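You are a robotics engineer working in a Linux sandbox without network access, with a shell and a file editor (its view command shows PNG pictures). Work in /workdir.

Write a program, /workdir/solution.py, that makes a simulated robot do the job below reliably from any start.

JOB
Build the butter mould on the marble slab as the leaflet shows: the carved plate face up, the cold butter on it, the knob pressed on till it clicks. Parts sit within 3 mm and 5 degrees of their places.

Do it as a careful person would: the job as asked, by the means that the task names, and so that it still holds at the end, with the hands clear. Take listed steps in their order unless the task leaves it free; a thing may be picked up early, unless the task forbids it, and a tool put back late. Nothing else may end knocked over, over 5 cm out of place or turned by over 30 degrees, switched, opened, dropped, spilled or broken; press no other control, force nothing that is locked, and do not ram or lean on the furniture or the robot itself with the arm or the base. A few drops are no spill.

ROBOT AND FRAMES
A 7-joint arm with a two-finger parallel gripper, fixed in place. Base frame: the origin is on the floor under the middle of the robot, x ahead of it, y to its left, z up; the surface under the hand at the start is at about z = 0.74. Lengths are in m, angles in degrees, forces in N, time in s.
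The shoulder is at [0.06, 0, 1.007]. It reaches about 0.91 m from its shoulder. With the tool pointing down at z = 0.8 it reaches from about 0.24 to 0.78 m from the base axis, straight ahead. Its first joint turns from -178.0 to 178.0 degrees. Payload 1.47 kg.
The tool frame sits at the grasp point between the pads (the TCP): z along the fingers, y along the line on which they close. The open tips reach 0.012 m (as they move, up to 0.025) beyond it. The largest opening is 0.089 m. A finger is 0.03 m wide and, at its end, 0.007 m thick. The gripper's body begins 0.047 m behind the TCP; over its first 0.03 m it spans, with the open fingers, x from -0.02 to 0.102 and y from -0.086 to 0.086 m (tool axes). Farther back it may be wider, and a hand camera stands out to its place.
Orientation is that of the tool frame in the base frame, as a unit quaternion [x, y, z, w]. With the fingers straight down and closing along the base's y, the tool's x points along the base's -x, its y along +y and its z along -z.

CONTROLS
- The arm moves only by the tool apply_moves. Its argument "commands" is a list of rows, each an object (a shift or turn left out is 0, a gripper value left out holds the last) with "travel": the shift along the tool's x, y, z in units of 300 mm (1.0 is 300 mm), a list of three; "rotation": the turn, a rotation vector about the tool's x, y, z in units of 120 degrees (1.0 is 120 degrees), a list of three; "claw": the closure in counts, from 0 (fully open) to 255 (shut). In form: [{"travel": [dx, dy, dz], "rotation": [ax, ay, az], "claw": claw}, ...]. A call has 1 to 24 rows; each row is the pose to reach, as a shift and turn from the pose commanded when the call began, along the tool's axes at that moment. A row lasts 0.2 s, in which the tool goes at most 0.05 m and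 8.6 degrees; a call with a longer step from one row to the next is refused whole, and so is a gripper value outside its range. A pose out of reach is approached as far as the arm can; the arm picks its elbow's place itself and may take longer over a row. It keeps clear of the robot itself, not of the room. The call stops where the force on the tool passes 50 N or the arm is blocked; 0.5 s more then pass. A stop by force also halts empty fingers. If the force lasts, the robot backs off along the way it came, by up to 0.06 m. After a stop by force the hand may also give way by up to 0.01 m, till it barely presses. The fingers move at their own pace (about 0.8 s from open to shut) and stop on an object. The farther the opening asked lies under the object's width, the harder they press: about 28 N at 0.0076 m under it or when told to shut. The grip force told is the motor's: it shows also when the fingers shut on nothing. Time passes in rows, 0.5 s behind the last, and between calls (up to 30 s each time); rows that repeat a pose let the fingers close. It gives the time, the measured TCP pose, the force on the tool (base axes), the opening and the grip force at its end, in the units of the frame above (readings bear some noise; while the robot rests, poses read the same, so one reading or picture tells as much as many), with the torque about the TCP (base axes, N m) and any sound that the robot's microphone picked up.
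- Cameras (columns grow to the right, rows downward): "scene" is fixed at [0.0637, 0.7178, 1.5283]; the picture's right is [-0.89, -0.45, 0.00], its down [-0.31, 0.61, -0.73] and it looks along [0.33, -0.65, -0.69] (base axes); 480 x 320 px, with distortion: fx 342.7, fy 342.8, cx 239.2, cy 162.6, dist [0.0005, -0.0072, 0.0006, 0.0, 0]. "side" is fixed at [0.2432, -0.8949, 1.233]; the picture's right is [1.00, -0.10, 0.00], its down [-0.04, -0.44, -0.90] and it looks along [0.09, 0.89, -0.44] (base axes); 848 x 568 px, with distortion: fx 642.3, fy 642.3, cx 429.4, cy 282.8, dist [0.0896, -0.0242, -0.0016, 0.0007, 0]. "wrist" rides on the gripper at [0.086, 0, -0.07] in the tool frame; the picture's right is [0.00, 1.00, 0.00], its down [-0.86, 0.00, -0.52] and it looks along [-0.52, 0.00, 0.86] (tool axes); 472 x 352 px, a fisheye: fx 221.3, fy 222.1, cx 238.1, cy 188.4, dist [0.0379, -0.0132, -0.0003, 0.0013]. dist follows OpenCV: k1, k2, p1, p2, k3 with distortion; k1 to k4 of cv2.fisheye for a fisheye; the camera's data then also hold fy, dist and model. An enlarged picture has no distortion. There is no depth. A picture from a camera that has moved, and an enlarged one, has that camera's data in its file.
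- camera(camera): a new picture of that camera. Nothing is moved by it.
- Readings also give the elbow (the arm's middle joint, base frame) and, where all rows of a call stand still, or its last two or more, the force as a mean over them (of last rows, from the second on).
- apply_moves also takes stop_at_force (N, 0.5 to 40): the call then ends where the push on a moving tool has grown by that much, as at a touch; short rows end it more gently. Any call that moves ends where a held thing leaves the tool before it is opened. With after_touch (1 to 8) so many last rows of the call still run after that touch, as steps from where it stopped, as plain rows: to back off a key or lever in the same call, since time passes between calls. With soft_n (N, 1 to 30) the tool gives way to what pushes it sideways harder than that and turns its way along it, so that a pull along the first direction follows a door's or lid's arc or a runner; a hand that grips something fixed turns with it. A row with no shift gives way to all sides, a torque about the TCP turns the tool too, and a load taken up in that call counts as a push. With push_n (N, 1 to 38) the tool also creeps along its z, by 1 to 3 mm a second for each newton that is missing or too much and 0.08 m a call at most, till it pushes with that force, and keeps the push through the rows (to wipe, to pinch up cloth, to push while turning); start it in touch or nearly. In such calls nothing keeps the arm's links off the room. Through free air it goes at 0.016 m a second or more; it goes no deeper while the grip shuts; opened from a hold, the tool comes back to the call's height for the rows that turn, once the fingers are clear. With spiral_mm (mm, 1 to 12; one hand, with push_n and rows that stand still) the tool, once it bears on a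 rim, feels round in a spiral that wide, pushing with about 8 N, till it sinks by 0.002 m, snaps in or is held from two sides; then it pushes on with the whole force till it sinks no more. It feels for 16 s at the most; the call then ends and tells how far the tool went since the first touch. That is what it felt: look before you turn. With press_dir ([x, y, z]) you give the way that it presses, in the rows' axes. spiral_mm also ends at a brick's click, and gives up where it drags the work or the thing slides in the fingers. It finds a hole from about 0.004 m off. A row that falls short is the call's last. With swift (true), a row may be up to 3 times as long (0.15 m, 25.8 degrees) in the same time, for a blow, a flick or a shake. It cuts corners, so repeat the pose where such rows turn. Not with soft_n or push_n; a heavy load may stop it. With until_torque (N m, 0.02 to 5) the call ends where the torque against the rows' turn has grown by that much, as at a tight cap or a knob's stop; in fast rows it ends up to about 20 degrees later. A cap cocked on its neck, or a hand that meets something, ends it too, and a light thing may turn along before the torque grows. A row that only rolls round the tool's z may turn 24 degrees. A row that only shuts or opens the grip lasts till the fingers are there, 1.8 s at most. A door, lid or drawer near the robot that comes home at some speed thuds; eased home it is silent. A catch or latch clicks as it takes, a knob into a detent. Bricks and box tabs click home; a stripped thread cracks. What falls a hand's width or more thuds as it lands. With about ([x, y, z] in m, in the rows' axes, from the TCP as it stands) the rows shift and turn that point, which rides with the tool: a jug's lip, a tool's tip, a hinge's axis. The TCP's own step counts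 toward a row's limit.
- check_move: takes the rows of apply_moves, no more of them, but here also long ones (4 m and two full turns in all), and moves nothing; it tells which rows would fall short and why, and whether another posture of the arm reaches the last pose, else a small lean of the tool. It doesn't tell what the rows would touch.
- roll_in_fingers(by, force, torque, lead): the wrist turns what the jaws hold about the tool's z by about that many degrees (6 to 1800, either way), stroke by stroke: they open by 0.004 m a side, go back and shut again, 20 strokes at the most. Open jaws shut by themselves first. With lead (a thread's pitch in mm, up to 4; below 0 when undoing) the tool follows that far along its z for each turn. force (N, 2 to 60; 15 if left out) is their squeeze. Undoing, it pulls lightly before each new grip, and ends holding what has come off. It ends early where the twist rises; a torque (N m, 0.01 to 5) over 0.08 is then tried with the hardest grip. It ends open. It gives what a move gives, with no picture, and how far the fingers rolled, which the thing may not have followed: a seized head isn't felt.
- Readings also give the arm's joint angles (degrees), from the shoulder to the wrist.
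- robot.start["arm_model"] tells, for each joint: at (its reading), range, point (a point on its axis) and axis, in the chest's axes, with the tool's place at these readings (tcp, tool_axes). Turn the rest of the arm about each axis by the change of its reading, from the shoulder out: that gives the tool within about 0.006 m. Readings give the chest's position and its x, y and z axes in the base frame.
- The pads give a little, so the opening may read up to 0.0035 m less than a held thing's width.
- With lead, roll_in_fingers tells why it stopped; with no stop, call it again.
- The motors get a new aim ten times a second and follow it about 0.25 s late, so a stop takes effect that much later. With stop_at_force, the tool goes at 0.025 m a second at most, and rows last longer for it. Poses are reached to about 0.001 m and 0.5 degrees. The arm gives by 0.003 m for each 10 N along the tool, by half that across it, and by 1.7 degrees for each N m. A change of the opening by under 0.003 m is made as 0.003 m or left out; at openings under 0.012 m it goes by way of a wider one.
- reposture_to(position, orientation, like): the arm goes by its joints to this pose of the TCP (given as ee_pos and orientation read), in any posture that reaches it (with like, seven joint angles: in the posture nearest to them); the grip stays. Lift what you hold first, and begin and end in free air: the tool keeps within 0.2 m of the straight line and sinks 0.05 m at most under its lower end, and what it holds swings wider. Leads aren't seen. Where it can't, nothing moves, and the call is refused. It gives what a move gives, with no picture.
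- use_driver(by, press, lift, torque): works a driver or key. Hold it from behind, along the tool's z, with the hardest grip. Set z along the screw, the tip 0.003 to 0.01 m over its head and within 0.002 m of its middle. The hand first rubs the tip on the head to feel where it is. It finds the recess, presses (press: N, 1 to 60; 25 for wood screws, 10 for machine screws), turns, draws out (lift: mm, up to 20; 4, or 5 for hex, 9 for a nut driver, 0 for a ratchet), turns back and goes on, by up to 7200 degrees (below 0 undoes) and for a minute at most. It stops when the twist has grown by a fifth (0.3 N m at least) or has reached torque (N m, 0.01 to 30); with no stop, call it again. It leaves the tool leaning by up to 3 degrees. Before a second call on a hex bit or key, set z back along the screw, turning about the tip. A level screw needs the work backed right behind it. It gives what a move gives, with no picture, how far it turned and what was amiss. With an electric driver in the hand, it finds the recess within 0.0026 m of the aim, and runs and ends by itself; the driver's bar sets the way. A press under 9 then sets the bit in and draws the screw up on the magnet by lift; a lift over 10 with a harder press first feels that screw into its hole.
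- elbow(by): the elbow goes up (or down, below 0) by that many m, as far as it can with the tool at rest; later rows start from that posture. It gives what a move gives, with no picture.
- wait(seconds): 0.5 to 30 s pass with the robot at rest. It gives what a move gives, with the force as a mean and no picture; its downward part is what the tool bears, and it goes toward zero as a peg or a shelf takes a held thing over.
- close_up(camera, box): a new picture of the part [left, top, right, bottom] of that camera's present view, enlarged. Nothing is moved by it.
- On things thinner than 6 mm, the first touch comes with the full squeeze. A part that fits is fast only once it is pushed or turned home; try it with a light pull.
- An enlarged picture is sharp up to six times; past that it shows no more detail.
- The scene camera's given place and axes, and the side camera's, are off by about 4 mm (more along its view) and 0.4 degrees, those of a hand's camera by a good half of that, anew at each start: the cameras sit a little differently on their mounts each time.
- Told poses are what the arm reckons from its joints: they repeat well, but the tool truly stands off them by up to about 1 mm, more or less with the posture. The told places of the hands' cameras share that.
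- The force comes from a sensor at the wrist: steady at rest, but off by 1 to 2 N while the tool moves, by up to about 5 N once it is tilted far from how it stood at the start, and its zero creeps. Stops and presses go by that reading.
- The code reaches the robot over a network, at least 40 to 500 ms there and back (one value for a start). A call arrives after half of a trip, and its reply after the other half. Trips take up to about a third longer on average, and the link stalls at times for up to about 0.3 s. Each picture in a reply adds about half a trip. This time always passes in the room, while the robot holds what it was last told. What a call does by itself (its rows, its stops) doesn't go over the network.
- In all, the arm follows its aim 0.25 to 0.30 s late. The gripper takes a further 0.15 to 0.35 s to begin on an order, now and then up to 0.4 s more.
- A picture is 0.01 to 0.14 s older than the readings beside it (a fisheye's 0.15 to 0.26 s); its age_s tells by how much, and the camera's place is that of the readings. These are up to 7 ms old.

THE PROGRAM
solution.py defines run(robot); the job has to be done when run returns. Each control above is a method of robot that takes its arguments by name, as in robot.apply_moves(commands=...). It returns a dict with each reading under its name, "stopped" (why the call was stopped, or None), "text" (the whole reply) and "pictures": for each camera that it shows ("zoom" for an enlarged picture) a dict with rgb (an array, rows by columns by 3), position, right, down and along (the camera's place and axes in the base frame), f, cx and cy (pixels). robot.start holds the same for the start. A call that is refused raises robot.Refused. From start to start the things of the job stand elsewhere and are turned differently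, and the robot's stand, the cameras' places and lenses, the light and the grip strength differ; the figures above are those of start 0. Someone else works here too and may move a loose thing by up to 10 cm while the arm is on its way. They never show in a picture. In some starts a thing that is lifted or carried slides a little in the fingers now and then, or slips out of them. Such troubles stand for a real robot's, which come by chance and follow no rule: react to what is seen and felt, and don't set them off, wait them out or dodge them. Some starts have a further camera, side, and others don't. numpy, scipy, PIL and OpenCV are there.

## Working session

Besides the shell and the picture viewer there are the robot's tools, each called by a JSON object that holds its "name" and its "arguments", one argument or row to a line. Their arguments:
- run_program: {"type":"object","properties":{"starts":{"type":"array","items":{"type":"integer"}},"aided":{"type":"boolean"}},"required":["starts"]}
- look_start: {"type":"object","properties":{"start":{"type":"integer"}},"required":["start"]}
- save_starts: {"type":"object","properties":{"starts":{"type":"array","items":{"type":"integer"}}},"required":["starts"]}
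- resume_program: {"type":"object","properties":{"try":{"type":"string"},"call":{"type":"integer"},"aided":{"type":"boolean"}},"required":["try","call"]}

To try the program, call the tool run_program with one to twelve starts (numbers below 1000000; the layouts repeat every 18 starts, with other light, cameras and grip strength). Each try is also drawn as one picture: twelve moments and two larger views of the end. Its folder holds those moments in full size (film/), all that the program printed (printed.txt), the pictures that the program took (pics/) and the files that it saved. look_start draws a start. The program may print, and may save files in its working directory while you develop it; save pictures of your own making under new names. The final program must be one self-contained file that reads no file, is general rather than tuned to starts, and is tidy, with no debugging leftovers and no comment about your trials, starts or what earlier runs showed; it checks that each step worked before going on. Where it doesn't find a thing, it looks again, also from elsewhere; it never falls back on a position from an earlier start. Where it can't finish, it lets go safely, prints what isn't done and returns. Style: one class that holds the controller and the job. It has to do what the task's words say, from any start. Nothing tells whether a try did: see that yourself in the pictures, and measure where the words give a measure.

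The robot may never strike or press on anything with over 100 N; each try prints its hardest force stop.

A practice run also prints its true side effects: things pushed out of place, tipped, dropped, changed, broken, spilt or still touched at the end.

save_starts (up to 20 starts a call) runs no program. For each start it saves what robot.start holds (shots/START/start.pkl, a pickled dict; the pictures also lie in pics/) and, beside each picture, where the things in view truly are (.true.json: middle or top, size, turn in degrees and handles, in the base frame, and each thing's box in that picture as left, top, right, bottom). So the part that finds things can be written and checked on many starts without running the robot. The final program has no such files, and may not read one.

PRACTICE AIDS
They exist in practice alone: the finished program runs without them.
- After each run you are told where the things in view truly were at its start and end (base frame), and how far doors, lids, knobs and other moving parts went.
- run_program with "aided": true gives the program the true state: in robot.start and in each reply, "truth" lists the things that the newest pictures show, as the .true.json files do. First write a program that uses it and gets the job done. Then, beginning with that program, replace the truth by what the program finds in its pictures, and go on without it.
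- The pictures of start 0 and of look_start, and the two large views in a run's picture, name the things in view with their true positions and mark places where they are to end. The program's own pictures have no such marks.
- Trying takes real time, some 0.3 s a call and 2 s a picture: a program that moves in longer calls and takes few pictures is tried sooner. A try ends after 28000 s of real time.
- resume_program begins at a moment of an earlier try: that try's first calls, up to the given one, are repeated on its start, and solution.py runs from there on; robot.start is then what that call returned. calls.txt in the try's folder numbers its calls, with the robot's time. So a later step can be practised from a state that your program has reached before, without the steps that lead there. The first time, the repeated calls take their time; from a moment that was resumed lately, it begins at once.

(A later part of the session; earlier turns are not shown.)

```bash
cd /workdir && cat src/g_job.py src/z_dev.py
```

```text
    # ------------------------------------------------------------------ taking and setting down

    def settle(self, part):
        """Rests a part's pose on the counter where it is nearly so, and flat if nothing props it."""
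        def rested(pose):
            return self.raised(pose, TABLE_Z - self.corners(self.thing(part.kind, pose))[..., 2].min())

        axis = np.abs(part.pose[2, :3]).argmax()
        if np.abs(rested(part.pose) - part.pose).max() < 4 * MM and abs(part.pose[2, axis]) > np.cos(12 * DEG):
            flat = rested(self.turned(part, np.cross(np.eye(3)[axis], part.pose[2, :3]) * np.sign(part.pose[2, axis])))
            skin = self.skin(self.models[part.kind].bulk, 5 * MM)
            free = all(self.clearance(pose, skin, self.obstacles(part)) > 2 * MM for pose in (part.pose, flat))
            part.pose = flat if free else rested(part.pose)

    def refit(self, part):
        """Corrects the pose of a loose part from a close view, and gives how far it was off."""
        views, others = [self.look_at(part)], [other for other in self.obstacles(part) if other.kind != "tile"]
        self.settle(part)
        fitted = self.best_fit(part.kind, [part.pose], views, self.spread(part), others, 8 * MM)
        self.log("refit", part.kind, fitted.support, self.mmdeg(np.linalg.inv(part.pose) @ fitted.pose))  #DBG
        if fitted.support < 0.6:
            self.lose(part)
        moved = np.abs(self.corners(fitted) - self.corners(part)).max()
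        part.pose = fitted.pose
        return moved

    def lose(self, part):
        """Breaks a step off because a loose part is not as it was seen."""
        self.things = self.obstacles(part, self.mould)
        self.missing.append(part)
        raise InterruptedError(f"the {part.kind} is not where it was")

    def take(self, hold):
        """Closes the fingers on a loose part and lifts it a little."""
        part, self.clicked = hold.part, False
        self.grip(hold.opening)
        hover = self.raised(part.pose @ hold.before, 0.01)
        if not self.travel(self.raised(hover, max(0, TABLE_Z + TALLEST + 0.03 - hover[2, 3]))):
            raise InterruptedError(f"the way to the {part.kind} is not free")
        for _ in range(3):
            moved = self.refit(part)
            if moved > 5 * MM and self.hold(part, hold.grasp, hold.width, 0).opening != hold.opening:
                raise InterruptedError(f"the {part.kind} has moved")
            near = np.linalg.norm((part.pose @ hold.before - self.tool)[:3, 3]) < 4 * MM
            if not self.glide(part.pose @ hold.before, stop_at_force=4):
                self.lose(part)
            if near and moved < 3 * MM:
                break
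        if not self.glide(part.pose @ hold.grasp, 0.004, stop_at_force=4):
            self.lose(part)
        self.grip(hold.width + 2.5 * MM)
        self.grip(hold.width - hold.squeeze)
        self.log("grip", self.opening / MM, self.reply["finger_force"])  #DBG
        off = self.between(self.tool, part.pose @ hold.grasp) * (1, 0, 1, 0, 1, 0)
        self.held = SimpleNamespace(kind=part.kind, width=hold.width,
                                    pose=self.pose(off[:3], off[3:]) @ np.linalg.inv(hold.grasp))
        if not (abs(self.opening - hold.width + MM) < 3.5 * MM and self.sight_held([self.look()], (0,))):
            self.held = None
            self.grip(hold.opening)
            self.lose(part)
        self.things = self.obstacles(part, self.mould)
        height = 0.015 + ENTRY[part.kind] * MM * self.on_slab(part)
        if not self.glide(self.raised(self.commanded(), height), 0.005, stop_at_force=15):
            self.lose(self.let_go())

    def sight_held(self, views, slides=range(0, 22, 3)):
        """Corrects the pose of the held part, which may have slid down (mm); False if it is not seen."""
        kind, in_hand = self.held.kind, self.held.pose
        axes, reach = np.abs(in_hand[:3, :3].T), 5 * MM
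        spread = np.r_[axes @ (5, 2, 5), axes @ (0.5, 5, 0.8)]
        if kind == "butter":
            kind = "squeezed butter"
            self.models[kind] = self.build_model("butter", axes[:, 1] * ((self.held.width - self.opening) / MM + 0.7))
        elif kind == "knob":
            spread[3:] = 3, 3, 0.1
        elif kind == "staple":  # seen end on, a tilt and a shift along its length look much the same
            spread, reach = np.r_[axes @ (0.4, 1.5, 3), axes @ (0.5, 1.5, 0.8)], 2 * MM

        def fit(*swings):
            pads = self.pose((self.tip_depth(self.opening) - 7 * MM) * UP)
            poses = [self.tool @ pads @ self.pose(turn=(0, swing * DEG, 0)) @ np.linalg.inv(pads) @ in_hand for swing in swings]
            guesses = [self.raised(pose, -slide * MM) for pose in poses for slide in slides]
            return self.best_fit(kind, guesses, views, spread, [self.mould], reach)

        fitted = fit(0)
        for swing in (3, 6, 10, 16, 24):
            if fitted.support < 0.8 - swing / 200 and len(slides) > 1:
                swung = fit(swing, -swing)
                fitted = swung if swung.support > fitted.support + 0.04 + swing / 200 else fitted
        self.log("held", fitted.support, self.mmdeg(np.linalg.inv(self.tool @ in_hand) @ fitted.pose))  #DBG
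        if fitted.support > 0.5:
            self.held.pose = np.linalg.inv(self.tool) @ fitted.pose
        return fitted.support > 0.5

    def let_go(self):
        """Opens the fingers a little, draws them back and gives the part as it was left."""
        held, self.held = self.held, None
        part = self.thing(held.kind, self.tool @ held.pose)
        self.things.append(part)
        self.grip(held.width + 8 * MM)
        self.draw_back(self.depth(held.kind, np.linalg.inv(held.pose)) + 0.02)
        return part

    def put_down(self, pose):
        """Sets the held part down on the counter, by sight and then by touch."""
        def tool(height):
            return self.raised(pose, height) @ np.linalg.inv(self.held.pose)

        if not self.travel(tool(PART_ROOM)):
            raise InterruptedError("the way to a free place is blocked")
        self.sight_held([self.look(), self.look_at(self.thing(self.held.kind, self.tool @ self.held.pose))])
        hand = self.apply(tool(0), np.vstack(self.hand_points(self.opening)))
        if self.glide(tool(0.007), 0.005, stop_at_force=4):
            self.glide(tool(max(-4 * MM, TABLE_Z + 0.5 * MM - hand[:, 2].min())), 0.0015, stop_at_force=2)
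        self.log("put down", self.mmdeg(np.linalg.inv(pose) @ self.tool @ self.held.pose), self.reply["contact_force"])  #DBG
        part = self.let_go()
        part.pose = pose
        self.refit(part)

    def set_aside(self):
        """Gets rid of the held part on the free counter, or else right under the hand."""
        self.lift(0.03, 0.006)
        self.sight_held([self.look()])
        part, grasp = self.thing(self.held.kind, self.tool @ self.held.pose), np.linalg.inv(self.held.pose)
        face = max(FACES, key=lambda face: self.pose(turn=np.multiply(face, DEG))[2, :3] @ part.pose[2, :3])
        place = self.free_place(part, SimpleNamespace(grasp=grasp, width=self.held.width, face=face))
        if place is not None and self.route(self.raised(place, PART_ROOM) @ grasp) is not None:
            return self.put_down(place)
        self.glide(self.raised(self.tool, TABLE_Z - self.tool[2, 3]), 0.005, stop_at_force=3)
        self.lose(self.let_go())

    # ------------------------------------------------------------------ seating

    def sight_mould(self, views, others, mates=()):
        """Corrects the pose of the mould and the seats of some kinds of its parts from close views."""
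        fitted = self.best_fit("mould", [self.mould.pose], views, (3, 3, 1, 0.15, 0.15, 1), others, 4 * MM)
        self.log("mould", fitted.support, self.mmdeg(np.linalg.inv(self.mould.pose) @ fitted.pose))  #DBG
        if fitted.support < 0.45:
            raise InterruptedError("the mould is not as it was")
        self.mould.pose = fitted.pose
        for member in self.built:
            if member.kind in mates:
                fitted = self.fit_member(member, views, others, (0.7, 0.7, 0.2, 0.3, 0.1, 0.4), 1.5 * MM)
                if fitted.support > 0.45:
                    member.seat = np.linalg.inv(self.mould.pose) @ fitted.pose
        self.build_mould()

    def fit_member(self, member, views, others, spread, reach):
        others = others + [thing for thing, part in zip(self.members(), self.built) if part is not member]
        return self.fit(member.kind, self.mould.pose @ member.seat, views, spread, others, reach)

    def sight(self, slot):
        """Measures the held part and the mould in the same views."""
        part = self.thing(slot.kind, self.tool @ self.held.pose)
        views = [self.look(), self.look_at(part, self.thing(slot.kind, self.goal(slot)))]
        if not self.sight_held(views):
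            raise InterruptedError(f"the {slot.kind} is not seen in the fingers")
        part.pose = self.tool @ self.held.pose
        self.sight_mould(views, [part, *self.things], MATES.get(slot.kind, ()))

    def seating(self, slot, *offset):
        """The tool pose that has the held part at an offset (mm) from its seat."""
        return self.goal(slot) @ self.pose(np.multiply(offset, MM)) @ np.linalg.inv(self.held.pose)

    def lowest(self, slot):
        """How far over its seat (mm) the held part is when the fingers near the mould."""
        fingers = self.hand_points(self.opening + 4 * MM)[0]
        return next(height for height in np.arange(-2.5, 100, 0.5)
                    if self.gap(self.apply(self.seating(slot, 0, 0, height), fingers), [self.mould]) > 1.2 * MM)

    def lower(self, slot, aside, force):
        """Lowers the held part till it bears or the fingers near the mould; gives its misfit."""
        self.glide(self.seating(slot, *aside, self.lowest(slot)), 0.004, stop_at_force=force)
        self.log("lowered", self.lowest(slot), *self.misfit(self.tool @ self.held.pose, slot), self.reply["contact_force"])  #DBG
        return self.misfit(self.tool @ self.held.pose, slot)

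    def insert(self, slot):
        """Brings the held part into its seat, far enough to be let go."""
        kind = slot.kind
        if not self.travel(self.seating(slot, 0, 16 * (kind == "side"), ENTRY[kind] + PART_ROOM / MM)):
            raise InterruptedError("the way to the mould is not free")
        self.sight(slot)
        if kind != "butter":
            self.grip(self.held.width - FIRM_GRIP * MM)
        lag = np.zeros(2)  # how far beside its aim the arm sets the part down, in mm
        for attempt in range(9):
            aside = self.trials[attempt, :2] * 0.22 * attempt if ENTRY[kind] else -lag
            enough = max(RELEASE[kind], min(self.lowest(slot), ENTRY[kind] - 5.5, 20)) + 1.5
            self.glide(self.seating(slot, *aside, ENTRY[kind] + 4), 0.005, stop_at_force=6)
            off, height = self.lower(slot, aside, 3)
            if enough < height < ENTRY[kind] - 1:
                off, height = self.lower(slot, aside, 7)
            if height > enough:
                self.sight(slot)
                off, height = self.misfit(self.tool @ self.held.pose, slot)
            else:
                lag += 0.6 * self.between(self.goal(slot), self.tool @ self.held.pose)[:2] / MM
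            if height <= enough and (ENTRY[kind] or off < 0.6 * LEEWAY[kind] + 0.04 * attempt):
                return
        self.lift((ENTRY[kind] + 10 - height) * MM, 0.005)
        raise InterruptedError(f"the {kind} does not go in")

    def inspect(self, part, slot):
        """Measures a part that was let go in a slot against the mould."""
        goal = self.goal(slot)
        views = [self.look(), self.look_at(self.thing(part.kind, goal))]
        self.sight_mould(views, self.things)
        goal = self.goal(slot)
        spread = (2, 2, 2, 1, 1.5, 1.5) if ENTRY[part.kind] else (2, 2, 0.3, 0.2, 0.2, 1.5)
        guesses = [self.raised(goal, height * MM) for height in range(0, 1 + min(ENTRY[part.kind], 20), 5)]
        fitted = self.best_fit(part.kind, guesses, views, spread, self.obstacles(part), 4 * MM)
        self.log("inspect", part.kind, fitted.support, self.mmdeg(np.linalg.inv(goal) @ fitted.pose))  #DBG
        if fitted.support < 0.55:
            self.lose(part)
        part.pose = fitted.pose

    def press_knob(self, tool):
        """Presses on the knob's top till it clicks: briefly, for butter yields to a long push."""
        self.glide(self.raised(tool, 3 * MM), 0.004, stop_at_force=2)
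        for depth in PRESS_DEPTHS:
            if not self.clicked:
                self.glide(self.raised(self.commanded(), -8 * MM), 0.001, stop_at_force=1.5)
                start = self.commanded()
                self.follow([self.raised(start, -depth * MM), self.raised(start, 2 * MM)])
                self.log("pressed", depth, self.clicked)  #DBG
        if not self.clicked:
            raise RuntimeError("the knob did not click")

    def push_home(self, part, slot):
        """Presses a part that has entered its seat down with the shut fingers."""
        height = self.misfit(part.pose, slot)[1]
        top = self.goal(slot) @ self.pose((0.025 * (part.kind == "block"), 0, (SIZE[part.kind][2] + height) * MM))
        self.grip(0.0)
        tools = [self.hand_pose(top[:3, 3] + self.tip_depth(0.0) * UP, self.yaw(top) + turn) for turn in self.turns("knob")]
        tool = min(tools, key=lambda tool: self.awkwardness(self.raised(tool, 0.005), 0.0, self.obstacles(part)))
        if not self.travel(self.raised(tool, 0.015)):
            raise InterruptedError("the way to the mould is not free")
        if part.kind == "knob":
            self.press_knob(tool)
        else:
            self.glide(self.raised(tool, -(height + 3) * MM), 0.003, stop_at_force=6)
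        self.log("pushed")  #DBG
        self.lift(0.03, 0.008)
        self.grip(0.05)
        self.inspect(part, slot)

    def adopt(self, part):
        """Counts a loose part as built in if it sits in a slot, after pushing it home if need be."""
        kind = part.kind
        slot = min(self.slots(kind), key=lambda slot: self.misfit(part.pose, slot)[0])
        off, height = self.misfit(part.pose, slot)
        entered = self.lean(part.pose) < 8 * DEG and off < LEEWAY[kind] + 1.5 and height < ENTRY[kind] - 1
        if entered and (not self.clicked if kind == "knob" else height > 2.0):
            self.push_home(part, slot)
            off, height = self.misfit(part.pose, slot)
        if kind == "knob":
            if not (entered and self.clicked):
                return False
            part.pose = self.goal(slot)
        elif self.lean(part.pose) > 3 * DEG or off > LEEWAY[kind] or abs(height) > 2.0:
            return False
        self.things = self.obstacles(part, self.mould)
        self.built.append(SimpleNamespace(kind=kind, slot=slot, seat=np.linalg.inv(self.mould.pose) @ part.pose))
        self.failures = []
        self.build_mould()
        self.log("BUILT", kind, off, height, self.clicked)  #DBG
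        return True

    # ------------------------------------------------------------------ the job

    def on_slab(self, part):
        local = self.apply(np.linalg.inv(self.mould.pose), self.corners(part))
        return (np.abs(local[..., :2]) < self.models["slab"].size[:2] / 2).all(-1).any()

    def rearrange(self, parts):
        """Lays one of some parts on the free counter, nearer to upright, or else one that hems them in."""
        near = [thing for thing in self.things if thing.kind in ORDER and all(thing is not part for part in parts)]
        gaps = [self.clearance(thing.pose, self.skin(self.models[thing.kind].bulk, 0.01), parts) for thing in near]
        for part in parts + [near[index] for index in np.argsort(gaps) if gaps[index] < 0.07]:
            plan = self.plan_move(part)
            if plan is not None:
                self.log("MOVE", part.kind, plan.cost, self.mmdeg(plan.hold.grasp), plan.hold.opening, plan.place[2, :3], plan.place[:2, 3] / MM)  #DBG
                self.take(plan.hold)
                return self.put_down(plan.place)
        raise RuntimeError(f"the {parts[0].kind} can't be taken where it lies")

    def advance(self, kind):
        """Takes the next step towards building in a part of a kind."""
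        parts = [thing for thing in self.things if thing.kind == kind]
        if any(self.adopt(part) for part in parts):
            return
        strewn = [thing for thing in self.things if thing.kind in ORDER and self.on_slab(thing)]
        if len(strewn) > 1 or strewn and strewn[0].kind != kind:
            return self.rearrange(sorted(strewn, key=lambda thing: -self.corners(thing)[..., 2].max()))
        plans = [plan for plan in map(self.plan, strewn or parts) if plan is not None]
        if not plans:
            return self.rearrange(strewn or parts)
        plan = min(plans, key=lambda plan: plan.cost)
        self.log("PLAN", kind, plan.cost, self.mmdeg(plan.hold.grasp), plan.hold.opening, plan.slot.number, plan.slot.turn / DEG)  #DBG
        halfway = (plan.hold.part.pose + self.mould.pose)[:3, 3] / 2
        if not self.failures:
            self.review_things(self.circle(halfway, (90 * np.sign(self.polar(self.tool)[3]),), 0.36), ORDER)
        if self.missing:
            raise InterruptedError(f"the {self.missing[0].kind} has moved")
        self.take(plan.hold)
        self.insert(plan.slot)
        self.inspect(self.let_go(), plan.slot)

    def check(self):
        """Looks at the mould from all sides and tells whether all its parts are in their places."""
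        self.review_mould(self.circle(self.apply(self.mould.pose, 0.06 * UP), ALL_ROUND, 0.28, self.mould))
        return not self.missing

    def recover(self):
        """Frees the hand, looks round where a step broke off, and finds what is missing."""
        spot = np.r_[(self.middle(self.missing[-1]) if self.missing else self.tool[:3, 3])[:2], TABLE_Z + 0.03]
        if self.held is not None:
            self.set_aside()
        self.grip(min(self.opening + 0.015, FULL_OPENING))
        if self.tool[2, 3] < TABLE_Z + 0.2:
            self.draw_back(0.04)
        views = self.circle(spot, ALL_ROUND, 0.3)
        self.review_things(views, (*ORDER, "rest"))
        if np.linalg.norm(spot - self.mould.pose[:3, 3]) < 0.28:
            self.check()
        while self.missing:
            lost = max(self.missing, key=lambda thing: np.prod(SIZE[thing.kind]))
            self.search(lost, views, spot)
            self.missing = [thing for thing in self.missing if thing is not lost]

    def build(self):
        """Builds the mould part by part, and makes good whatever breaks a step off."""
        upset = False
        for _ in range(80):
            try:
                if upset or self.missing:
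                    self.recover()
                upset = False
                if len(self.built) < len(ORDER):
                    self.advance(ORDER[len(self.built)])
                elif self.check():
                    return
            except InterruptedError as reason:
                print(f"Looking again: {reason}.")
                self.log("INTERRUPTED", reason)  #DBG
                self.failures.append(self.target)
                upset = True
        raise RuntimeError("too many steps failed")

    def run(self):
        try:
            self.survey()
            self.build()
            print("The butter mould is built.")
        except (RuntimeError, self.robot.Refused) as reason:
            print(f"Not done: {', '.join(ORDER[len(self.built):]) or 'the last check'} ({reason}).")
            with contextlib.suppress(InterruptedError, self.robot.Refused):
                if self.held is not None:
                    self.set_aside()
            self.lift(0.08)


def run(robot):
    ButterMould(robot).run()


import pickle, time, traceback, copy, base64
class Tap:
    def __init__(s, robot):
        s.r = robot; s.start = robot.start; s.Refused = robot.Refused; s.calls = [("start", {}, s.pack(robot.start))]
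    def pack(s, res):
        res = dict(res)
        res["pictures"] = {k: {**p, "rgb": cv2.imencode(".png", np.ascontiguousarray(p["rgb"]))[1]} for k, p in (res.get("pictures") or {}).items()}
        return res
    def __getattr__(s, name):
        def call(**kw):
            try:
                res = getattr(s.r, name)(**kw)
            except s.Refused as e:
                s.calls.append((name, kw, {"refused": str(e)})); raise
            s.calls.append((name, kw, s.pack(res)))
            return res
        return call
LOG, STATES = [], []
RESUME = None
INJECT = None
def _n(self): return len(getattr(self.robot, 'calls', [0])) - 1
def _log(self, *a):
    def f(x):
        if isinstance(x, (float, np.floating)): return f"{x:.3g}"
        if isinstance(x, np.ndarray): return "[" + " ".join(f"{v:.2f}" for v in x.ravel()) + "]"
        return str(x)
    LOG.append(f"{_n(self):4d} " + " ".join(f(x) for x in a))
ButterMould.log = _log
ButterMould.mmdeg = lambda self, T: self.between(np.eye(4), T) / np.repeat([MM, DEG], 3)
KEEP = "mould built things missing held mount_fix mount counter counter_colour aim clicked tool opening chest shoulder".split()
def _snap(name):
    old = getattr(ButterMould, name)
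    def new(self, *a):
        st = {k: getattr(self, k) for k in KEEP}
        st["args"] = [[v.index for v in x] if isinstance(x, list) and x and hasattr(x[0], "features") else x for x in a]
        STATES.append((_n(self), name, pickle.dumps(st)))
        return old(self, *a)
    setattr(ButterMould, name, new)
for _name in ("advance", "recover", "locate", "rearrange", "review_mould", "review_things"): _snap(_name)
_mv = ButterMould.make_view
def _make_view(self, p):
    v = _mv(self, p); v.index = _n(self); return v
ButterMould.make_view = _make_view
def restore(b, blob):
    st = pickle.loads(blob); args = st.pop("args"); b.__dict__.update(st); b.build_mould(); return args
def run(robot):
    tap = Tap(robot); t0 = time.process_time()
    try:
        if RESUME:
            name, blob, start = pickle.loads(base64.b64decode(RESUME))
            now = robot.start; start["pictures"] = {"wrist": {**start["lens"], "rgb": np.zeros((352, 472, 3), np.uint8)}}
            tap.start = start; b = ButterMould(tap); restore(b, blob); b.read(now)
            tap.calls[0] = ("start", {}, tap.pack(start))
            b.survey = b.recover if name == "recover" else lambda: None
        else:
            b = ButterMould(tap)
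        if INJECT: INJECT(b)
        b.run()
    except Exception:
        LOG.append(traceback.format_exc()); print(traceback.format_exc()[-600:])
    finally:
        LOG.append(f"cpu {time.process_time() - t0:.0f}")
        open("log.txt", "w").write("\n".join(LOG) + "\n")
        pickle.dump(tap.calls, open("tap.pkl", "wb")); pickle.dump(STATES, open("states.pkl", "wb"))
```

```bash
cd /workdir && cat t47.py ed.py off.py t21.py; echo ----; cat t3.py; echo ---; cat t48.py; echo ---; cat t49.py; echo; cat build.py
```

```text
import pickle,glob,cv2,numpy as np,os
np.set_printoptions(precision=2,suppress=True,linewidth=190)
def tints(s):
    l=np.log(s+4); return l[...,:2]-l[...,1:]
def greenest(rgb):
    s=rgb[::3,::3].reshape(-1,3).astype(np.float32); n=len(s); s=s[s[:,1]>40]
    g=tints(s)@(-1,0.7); m=g>np.percentile(g,90)-0.06
    return np.median(s[m],axis=0),m.sum()/n
seen=set(); R={'wrist':[],'scene':[],'side':[]}; P={}
for d in sorted(glob.glob('runs/*')):
    st=int(d.split('start')[1])
    if st in seen or not os.path.exists(d+'/tap.pkl'): continue
    C=pickle.load(open(d+'/tap.pkl','rb'))
    if 'scene' not in C[0][2].get('pictures',{}): continue
    seen.add(st)
    dec=lambda p:cv2.imdecode(p['rgb'],1)
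    for k,p in C[0][2]['pictures'].items():
        c,f=greenest(dec(p)); R[k].append([st,*tints(c),c[1],f])
    c0,_=greenest(dec(C[0][2]['pictures']['wrist'])); dev=[]
    for n,kw,r in C[1:120]:
        if n=='camera':
            c,f=greenest(dec(r['pictures']['wrist'])); dev.append([*(tints(c)-tints(c0)),np.log(c[1]/c0[1]),f])
    if dev: P[st]=np.array(dev)
for k,v in R.items():
    v=np.array(v); print(k,len(v),'min',v.min(0),'max',v.max(0),'mean',v.mean(0),'sd',v.std(0))
v=np.array(R['wrist']); print(v[v[:,1].argsort()][[0,1,2,-4,-3,-2,-1]]); print(v[v[:,2].argsort()][[0,1,2,-3,-2,-1]])
A=np.vstack(list(P.values())); print(np.percentile(A,[0,1,10,50,90,99,100],axis=0))
import glob
def sub(old, new, count=1):
    hits=[f for f in sorted(glob.glob('/workdir/src/*.py')) if old in open(f).read()]
    assert len(hits)==1, (hits, old)
    s=open(hits[0]).read(); assert count!=1 or s.count(old)==1, (s.count(old), old)
    open(hits[0],'w').write(s.replace(old,new))
def cut(a,b,new):
    hits=[f for f in sorted(glob.glob('/workdir/src/*.py')) if a in open(f).read()]
    assert len(hits)==1, (hits, a)
    s=open(hits[0]).read(); i=s.index(a); j=s.index(b,i+1) if b else len(s)
    open(hits[0],'w').write(s[:i]+new+s[j:])
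import numpy as np, cv2, pickle, glob
from scipy.spatial.transform import Rotation
src=''.join(open(f).read() for f in sorted(glob.glob('/workdir/src/[a-z]_*.py')))
exec(compile(src,'all','exec'))
NAME={'marble slab':'slab','grooved side':'side','end board':'end','brass staple':'staple','carved plate':'plate','cold butter':'butter','pressing block':'block','wooden knob':'knob','leaflet':'leaflet','butter tile':'tile','staple rest':'rest'}
def mk(i=0):
    return ButterMould(SimpleNamespace(start=pickle.load(open(f'/workdir/shots/{i}/start.pkl','rb')),Refused=KeyError))
def view(b,pic,l):
    T=np.eye(4); T[:3,:3]=Rotation.from_quat(l['orientation']).as_matrix(); T[:3,3]=l['ee_pos']
    b.tool=T; b.opening=l['width']; return b.hand_view(pic) if getattr(b,'tied',0) else b.make_view(pic)
def tpose(b,t):
    k=NAME[t['name']]; yaw=t['yaw']+(90 if k in('end','staple') else 0)
    return k,b.pose([*t['centre'][:2],t['centre'][2]-t['size'][2]/2],[0,0,np.radians(yaw)])
def draw(b,v,things,sc=1,others=()):
    im=cv2.resize(v.picture['rgb'][...,::-1].copy(),None,fx=sc,fy=sc,interpolation=cv2.INTER_CUBIC)
    for t in things:
        model=b.models[t.kind]; camera=b.camera_pose(v); pose=t.pose
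        to_eye=b.unit(b.apply(np.linalg.inv(pose),camera[:3,3])-model.points)
        facing=np.stack([(model.first*to_eye).sum(1),(model.second*to_eye).sum(1)]); both=facing.min(0)>0
        middle=b.unit(model.first+model.second); g=b.unit(np.cross(model.tangents,to_eye)); g*=np.sign((g*middle).sum(1))[:,None]
        P=b.apply(pose,model.points+model.radii[:,None]*np.where(both[:,None],middle,g))
        w=np.where(both,model.crease,model.outline)*(facing.max(0)>0)
        u,ok=b.project(v,P); ok&=(w>0)&b.in_sight(v,P,[o for o in list(things)+list(others) if o is not t])&~b.hidden(P,camera[:3,3],pose,model.boxes,-.001)
        for p in u[ok]: cv2.circle(im,tuple(int(x) for x in ((p+.5)*sc-.5)*16),12,(255,0,255),-1,cv2.LINE_AA,4)
    return im
from t9 import *
def load(run):
    C=tap.load(run); S=pickle.load(open(glob.glob(f'/workdir/runs/{run}*/states.pkl')[0],'rb'))
    b=ButterMould(SimpleNamespace(start=C[0][2],Refused=KeyError))
    return C,S,b
def at(b,S,call,name):
    return restore(b,[s for s in S if s[0]==call and s[1]==name][0][2])
def views(b,C,idx):
    keep=b.tool,b.opening; out=[V(b,C,i) for i in idx]; b.tool,b.opening=keep; return out
if __name__=='__main__':
    np.set_printoptions(precision=2,suppress=True,linewidth=170)
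    C,S,b=load('029_start59')
    for call,kind,cur in ((509,'side',510),(634,'side',635),(856,'block',859)):
        at(b,S,call,'advance'); part=[t for t in b.things if t.kind==kind][0]
        hold=(b.plan(part) or b.plan_move(part)).hold
        b.read(last(C,cur)); b.aim=b.tool
        hover=b.raised(part.pose@hold.before,.01); target=b.raised(hover,max(0,TABLE_Z+TALLEST+.03-hover[2,3]))
        s,g=b.polar(b.tool),b.polar(target); print(call,s,g,b.posture(b.tool),b.posture(target))
        ways=sorted(b.ways(s,g),key=lambda o:o[0]); print(len(ways))
        w=ways[0][1]
        for p in w[::3]: print('  ',p,b.posture(b.from_polar(p)))
----
from off import *
import data,sys,time
TT=pickle.load(open('truth.pkl','rb'))
for i in map(int,sys.argv[1:]):
    b=mk(); V,_=data.survey(i); views=[view(b,p,l) for p,l in V]
    t0=time.time()
    b.counter=b.find_counter(views); lo,hi=b.counter.min(0),b.counter.max(0); F=b.detect({'slab':1,'leaflet':1},views,lo,hi)
    sl=[f for f in F if f.kind=='slab'][0]
    for _ in range(2): sl.pose=b.fit('slab',b.pose([*sl.pose[:2,3],.74],[0,0,b.yaw(sl.pose)]),views,(10,10,.3,.1,.1,3),fit_mount=True).pose
    F+=b.detect(LOOSE,views,lo,hi,F)
    out=[]; true=[]
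    for t in TT[i]:
        k,P=tpose(b,t); c=[f for f in F if f.kind==k]
        cen=lambda f:b.apply(f.pose,[0,0,t['size'][2]/2])
        f=min(c,key=lambda f:np.linalg.norm(cen(f)-t['centre'])) if c else None
        if f is None or np.linalg.norm(cen(f)-t['centre'])>0.02: out.append(f'**{k} MISSED'); continue
        true.append(f)
        e=(cen(f)-t['centre'])*1000; dy=(np.degrees(b.yaw(f.pose)-b.yaw(P))+(180 if k=='side' else 90))%(360 if k=='side' else 180)-(180 if k=='side' else 90)
        if k=='knob': dy=0
        out.append(f"{k[:4]} {f.rating:.2f}"+(f"[{e.round(0)} {dy:.0f}]" if np.abs(e).max()>5 or abs(dy)>3 else ''))
    false=sorted([f for f in b.all_fits if not any(g.kind==f.kind and np.linalg.norm(g.pose[:2,3]-f.pose[:2,3])<0.03 for g in true)],key=lambda f:-f.rating)[:2]
    print(i,f'{time.time()-t0:.0f}s',' '.join(out),'| false',[(f.kind,round(float(f.rating),2)) for f in false],flush=True)
    cv2.imwrite('v/a.png',np.hstack([draw(b,views[j],F,2) for j in (2,4)]))
    if len(sys.argv)<4:
        for f in b.all_fits:
            if f.kind in('tile','staple'): print('   ',f.kind,b.mmdeg(f.pose).round(0),round(f.support,2),f.samples,round(f.rating,2),any(f is g for g in F))
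        print([(t['name'],t['centre'],t['yaw'],t['tilt']) for t in TT[i] if t['name'] in('brass staple','butter tile')])
---
from t21 import *
np.set_printoptions(precision=2,suppress=True,linewidth=190)
C,S,b=load('035_start105'); b.tied=1
at(b,S,270,'rearrange'); b.read(last(C,270)); print(b.shoulder, b.polar(b.tool))
part=[t for t in b.things if t.kind=='side'][0]; print(b.mmdeg(part.pose))
plan=b.plan_move(part); hold=plan.hold
hover=b.raised(part.pose@hold.before,.01); target=b.raised(hover,max(0,TABLE_Z+TALLEST+.03-hover[2,3]))
print(b.polar(target),b.posture(target),b.polar(part.pose@hold.grasp),b.posture(part.pose@hold.grasp))
b.opening=hold.opening
s,g=b.polar(b.tool),b.polar(target)
ways=sorted(b.ways(s,g),key=lambda o:o[0]); print(len(ways))
w=ways[0][1]
for p in [*w[::3],w[-1]]: print('  ',p,b.posture(b.from_polar(p)))
---
from t21 import *
np.set_printoptions(precision=2,suppress=True,linewidth=190)
C,S,b=load('035_start106'); b.tied=1
at(b,S,240,'rearrange'); b.read(last(C,240)); print(b.shoulder, b.polar(b.tool))
part=[t for t in b.things if t.kind=='staple'][0]; print(b.mmdeg(part.pose), b.polar(part.pose), part.pose)
print([(t.kind,t.pose[:2,3]) for t in b.things])
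F=list(b.finger_frames(part)); print(len(F))
M=list(b.moves(part)); print(len(M))
for m in M[:400:20]:
    tool=part.pose@m.grasp; lifted=b.raised(tool,max(TABLE_Z+TALLEST+0.045-tool[2,3],0.05))
    print(round(m.cost,1),m.face,b.polar(tool),b.reachable(tool),b.reachable(lifted),b.hold(part,m.grasp,m.width,6).cost)
print(b.counter)
for z in (.76,.8,.85,.9):
    print(z,[ (t,max(r for r in np.arange(.5,.95,.005) if b.reachable(b.from_polar([r,0,z,0,0,t*DEG,0]))).round(3)) for t in (0,15,30,45,60)])

import glob,sys,re,pickle,base64
src=''.join(open(f).read() for f in sorted(glob.glob('/workdir/src/[a-y]_*.py')))
a=sys.argv
if 'final' in a: src=''.join(l for l in src.splitlines(True) if '#DBG' not in l)
else: src+=open('/workdir/src/z_dev.py').read()
if 'resume' in a:
    run,call=a[a.index('resume')+1:][:2]; d=glob.glob(f'/workdir/runs/{run}*')[0]
    n,name,blob=[s for s in pickle.load(open(d+'/states.pkl','rb')) if s[0]==int(call) and s[1] in('advance','recover')][0]
    start=dict(pickle.load(open(d+'/tap.pkl','rb'))[0][2]); start['lens']={k:v for k,v in start.pop('pictures')['wrist'].items() if k!='rgb'}; start.pop('truth',None)
    src+=f"RESUME = {base64.b64encode(pickle.dumps((name,blob,start)))!r}\n"; print('resume',name)
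if 'inject' in a: src+=open(a[a.index('inject')+1]).read()
compile(src,'s','exec'); open('/workdir/solution.py','w').write(src); print(len(src.splitlines()),'lines')
```

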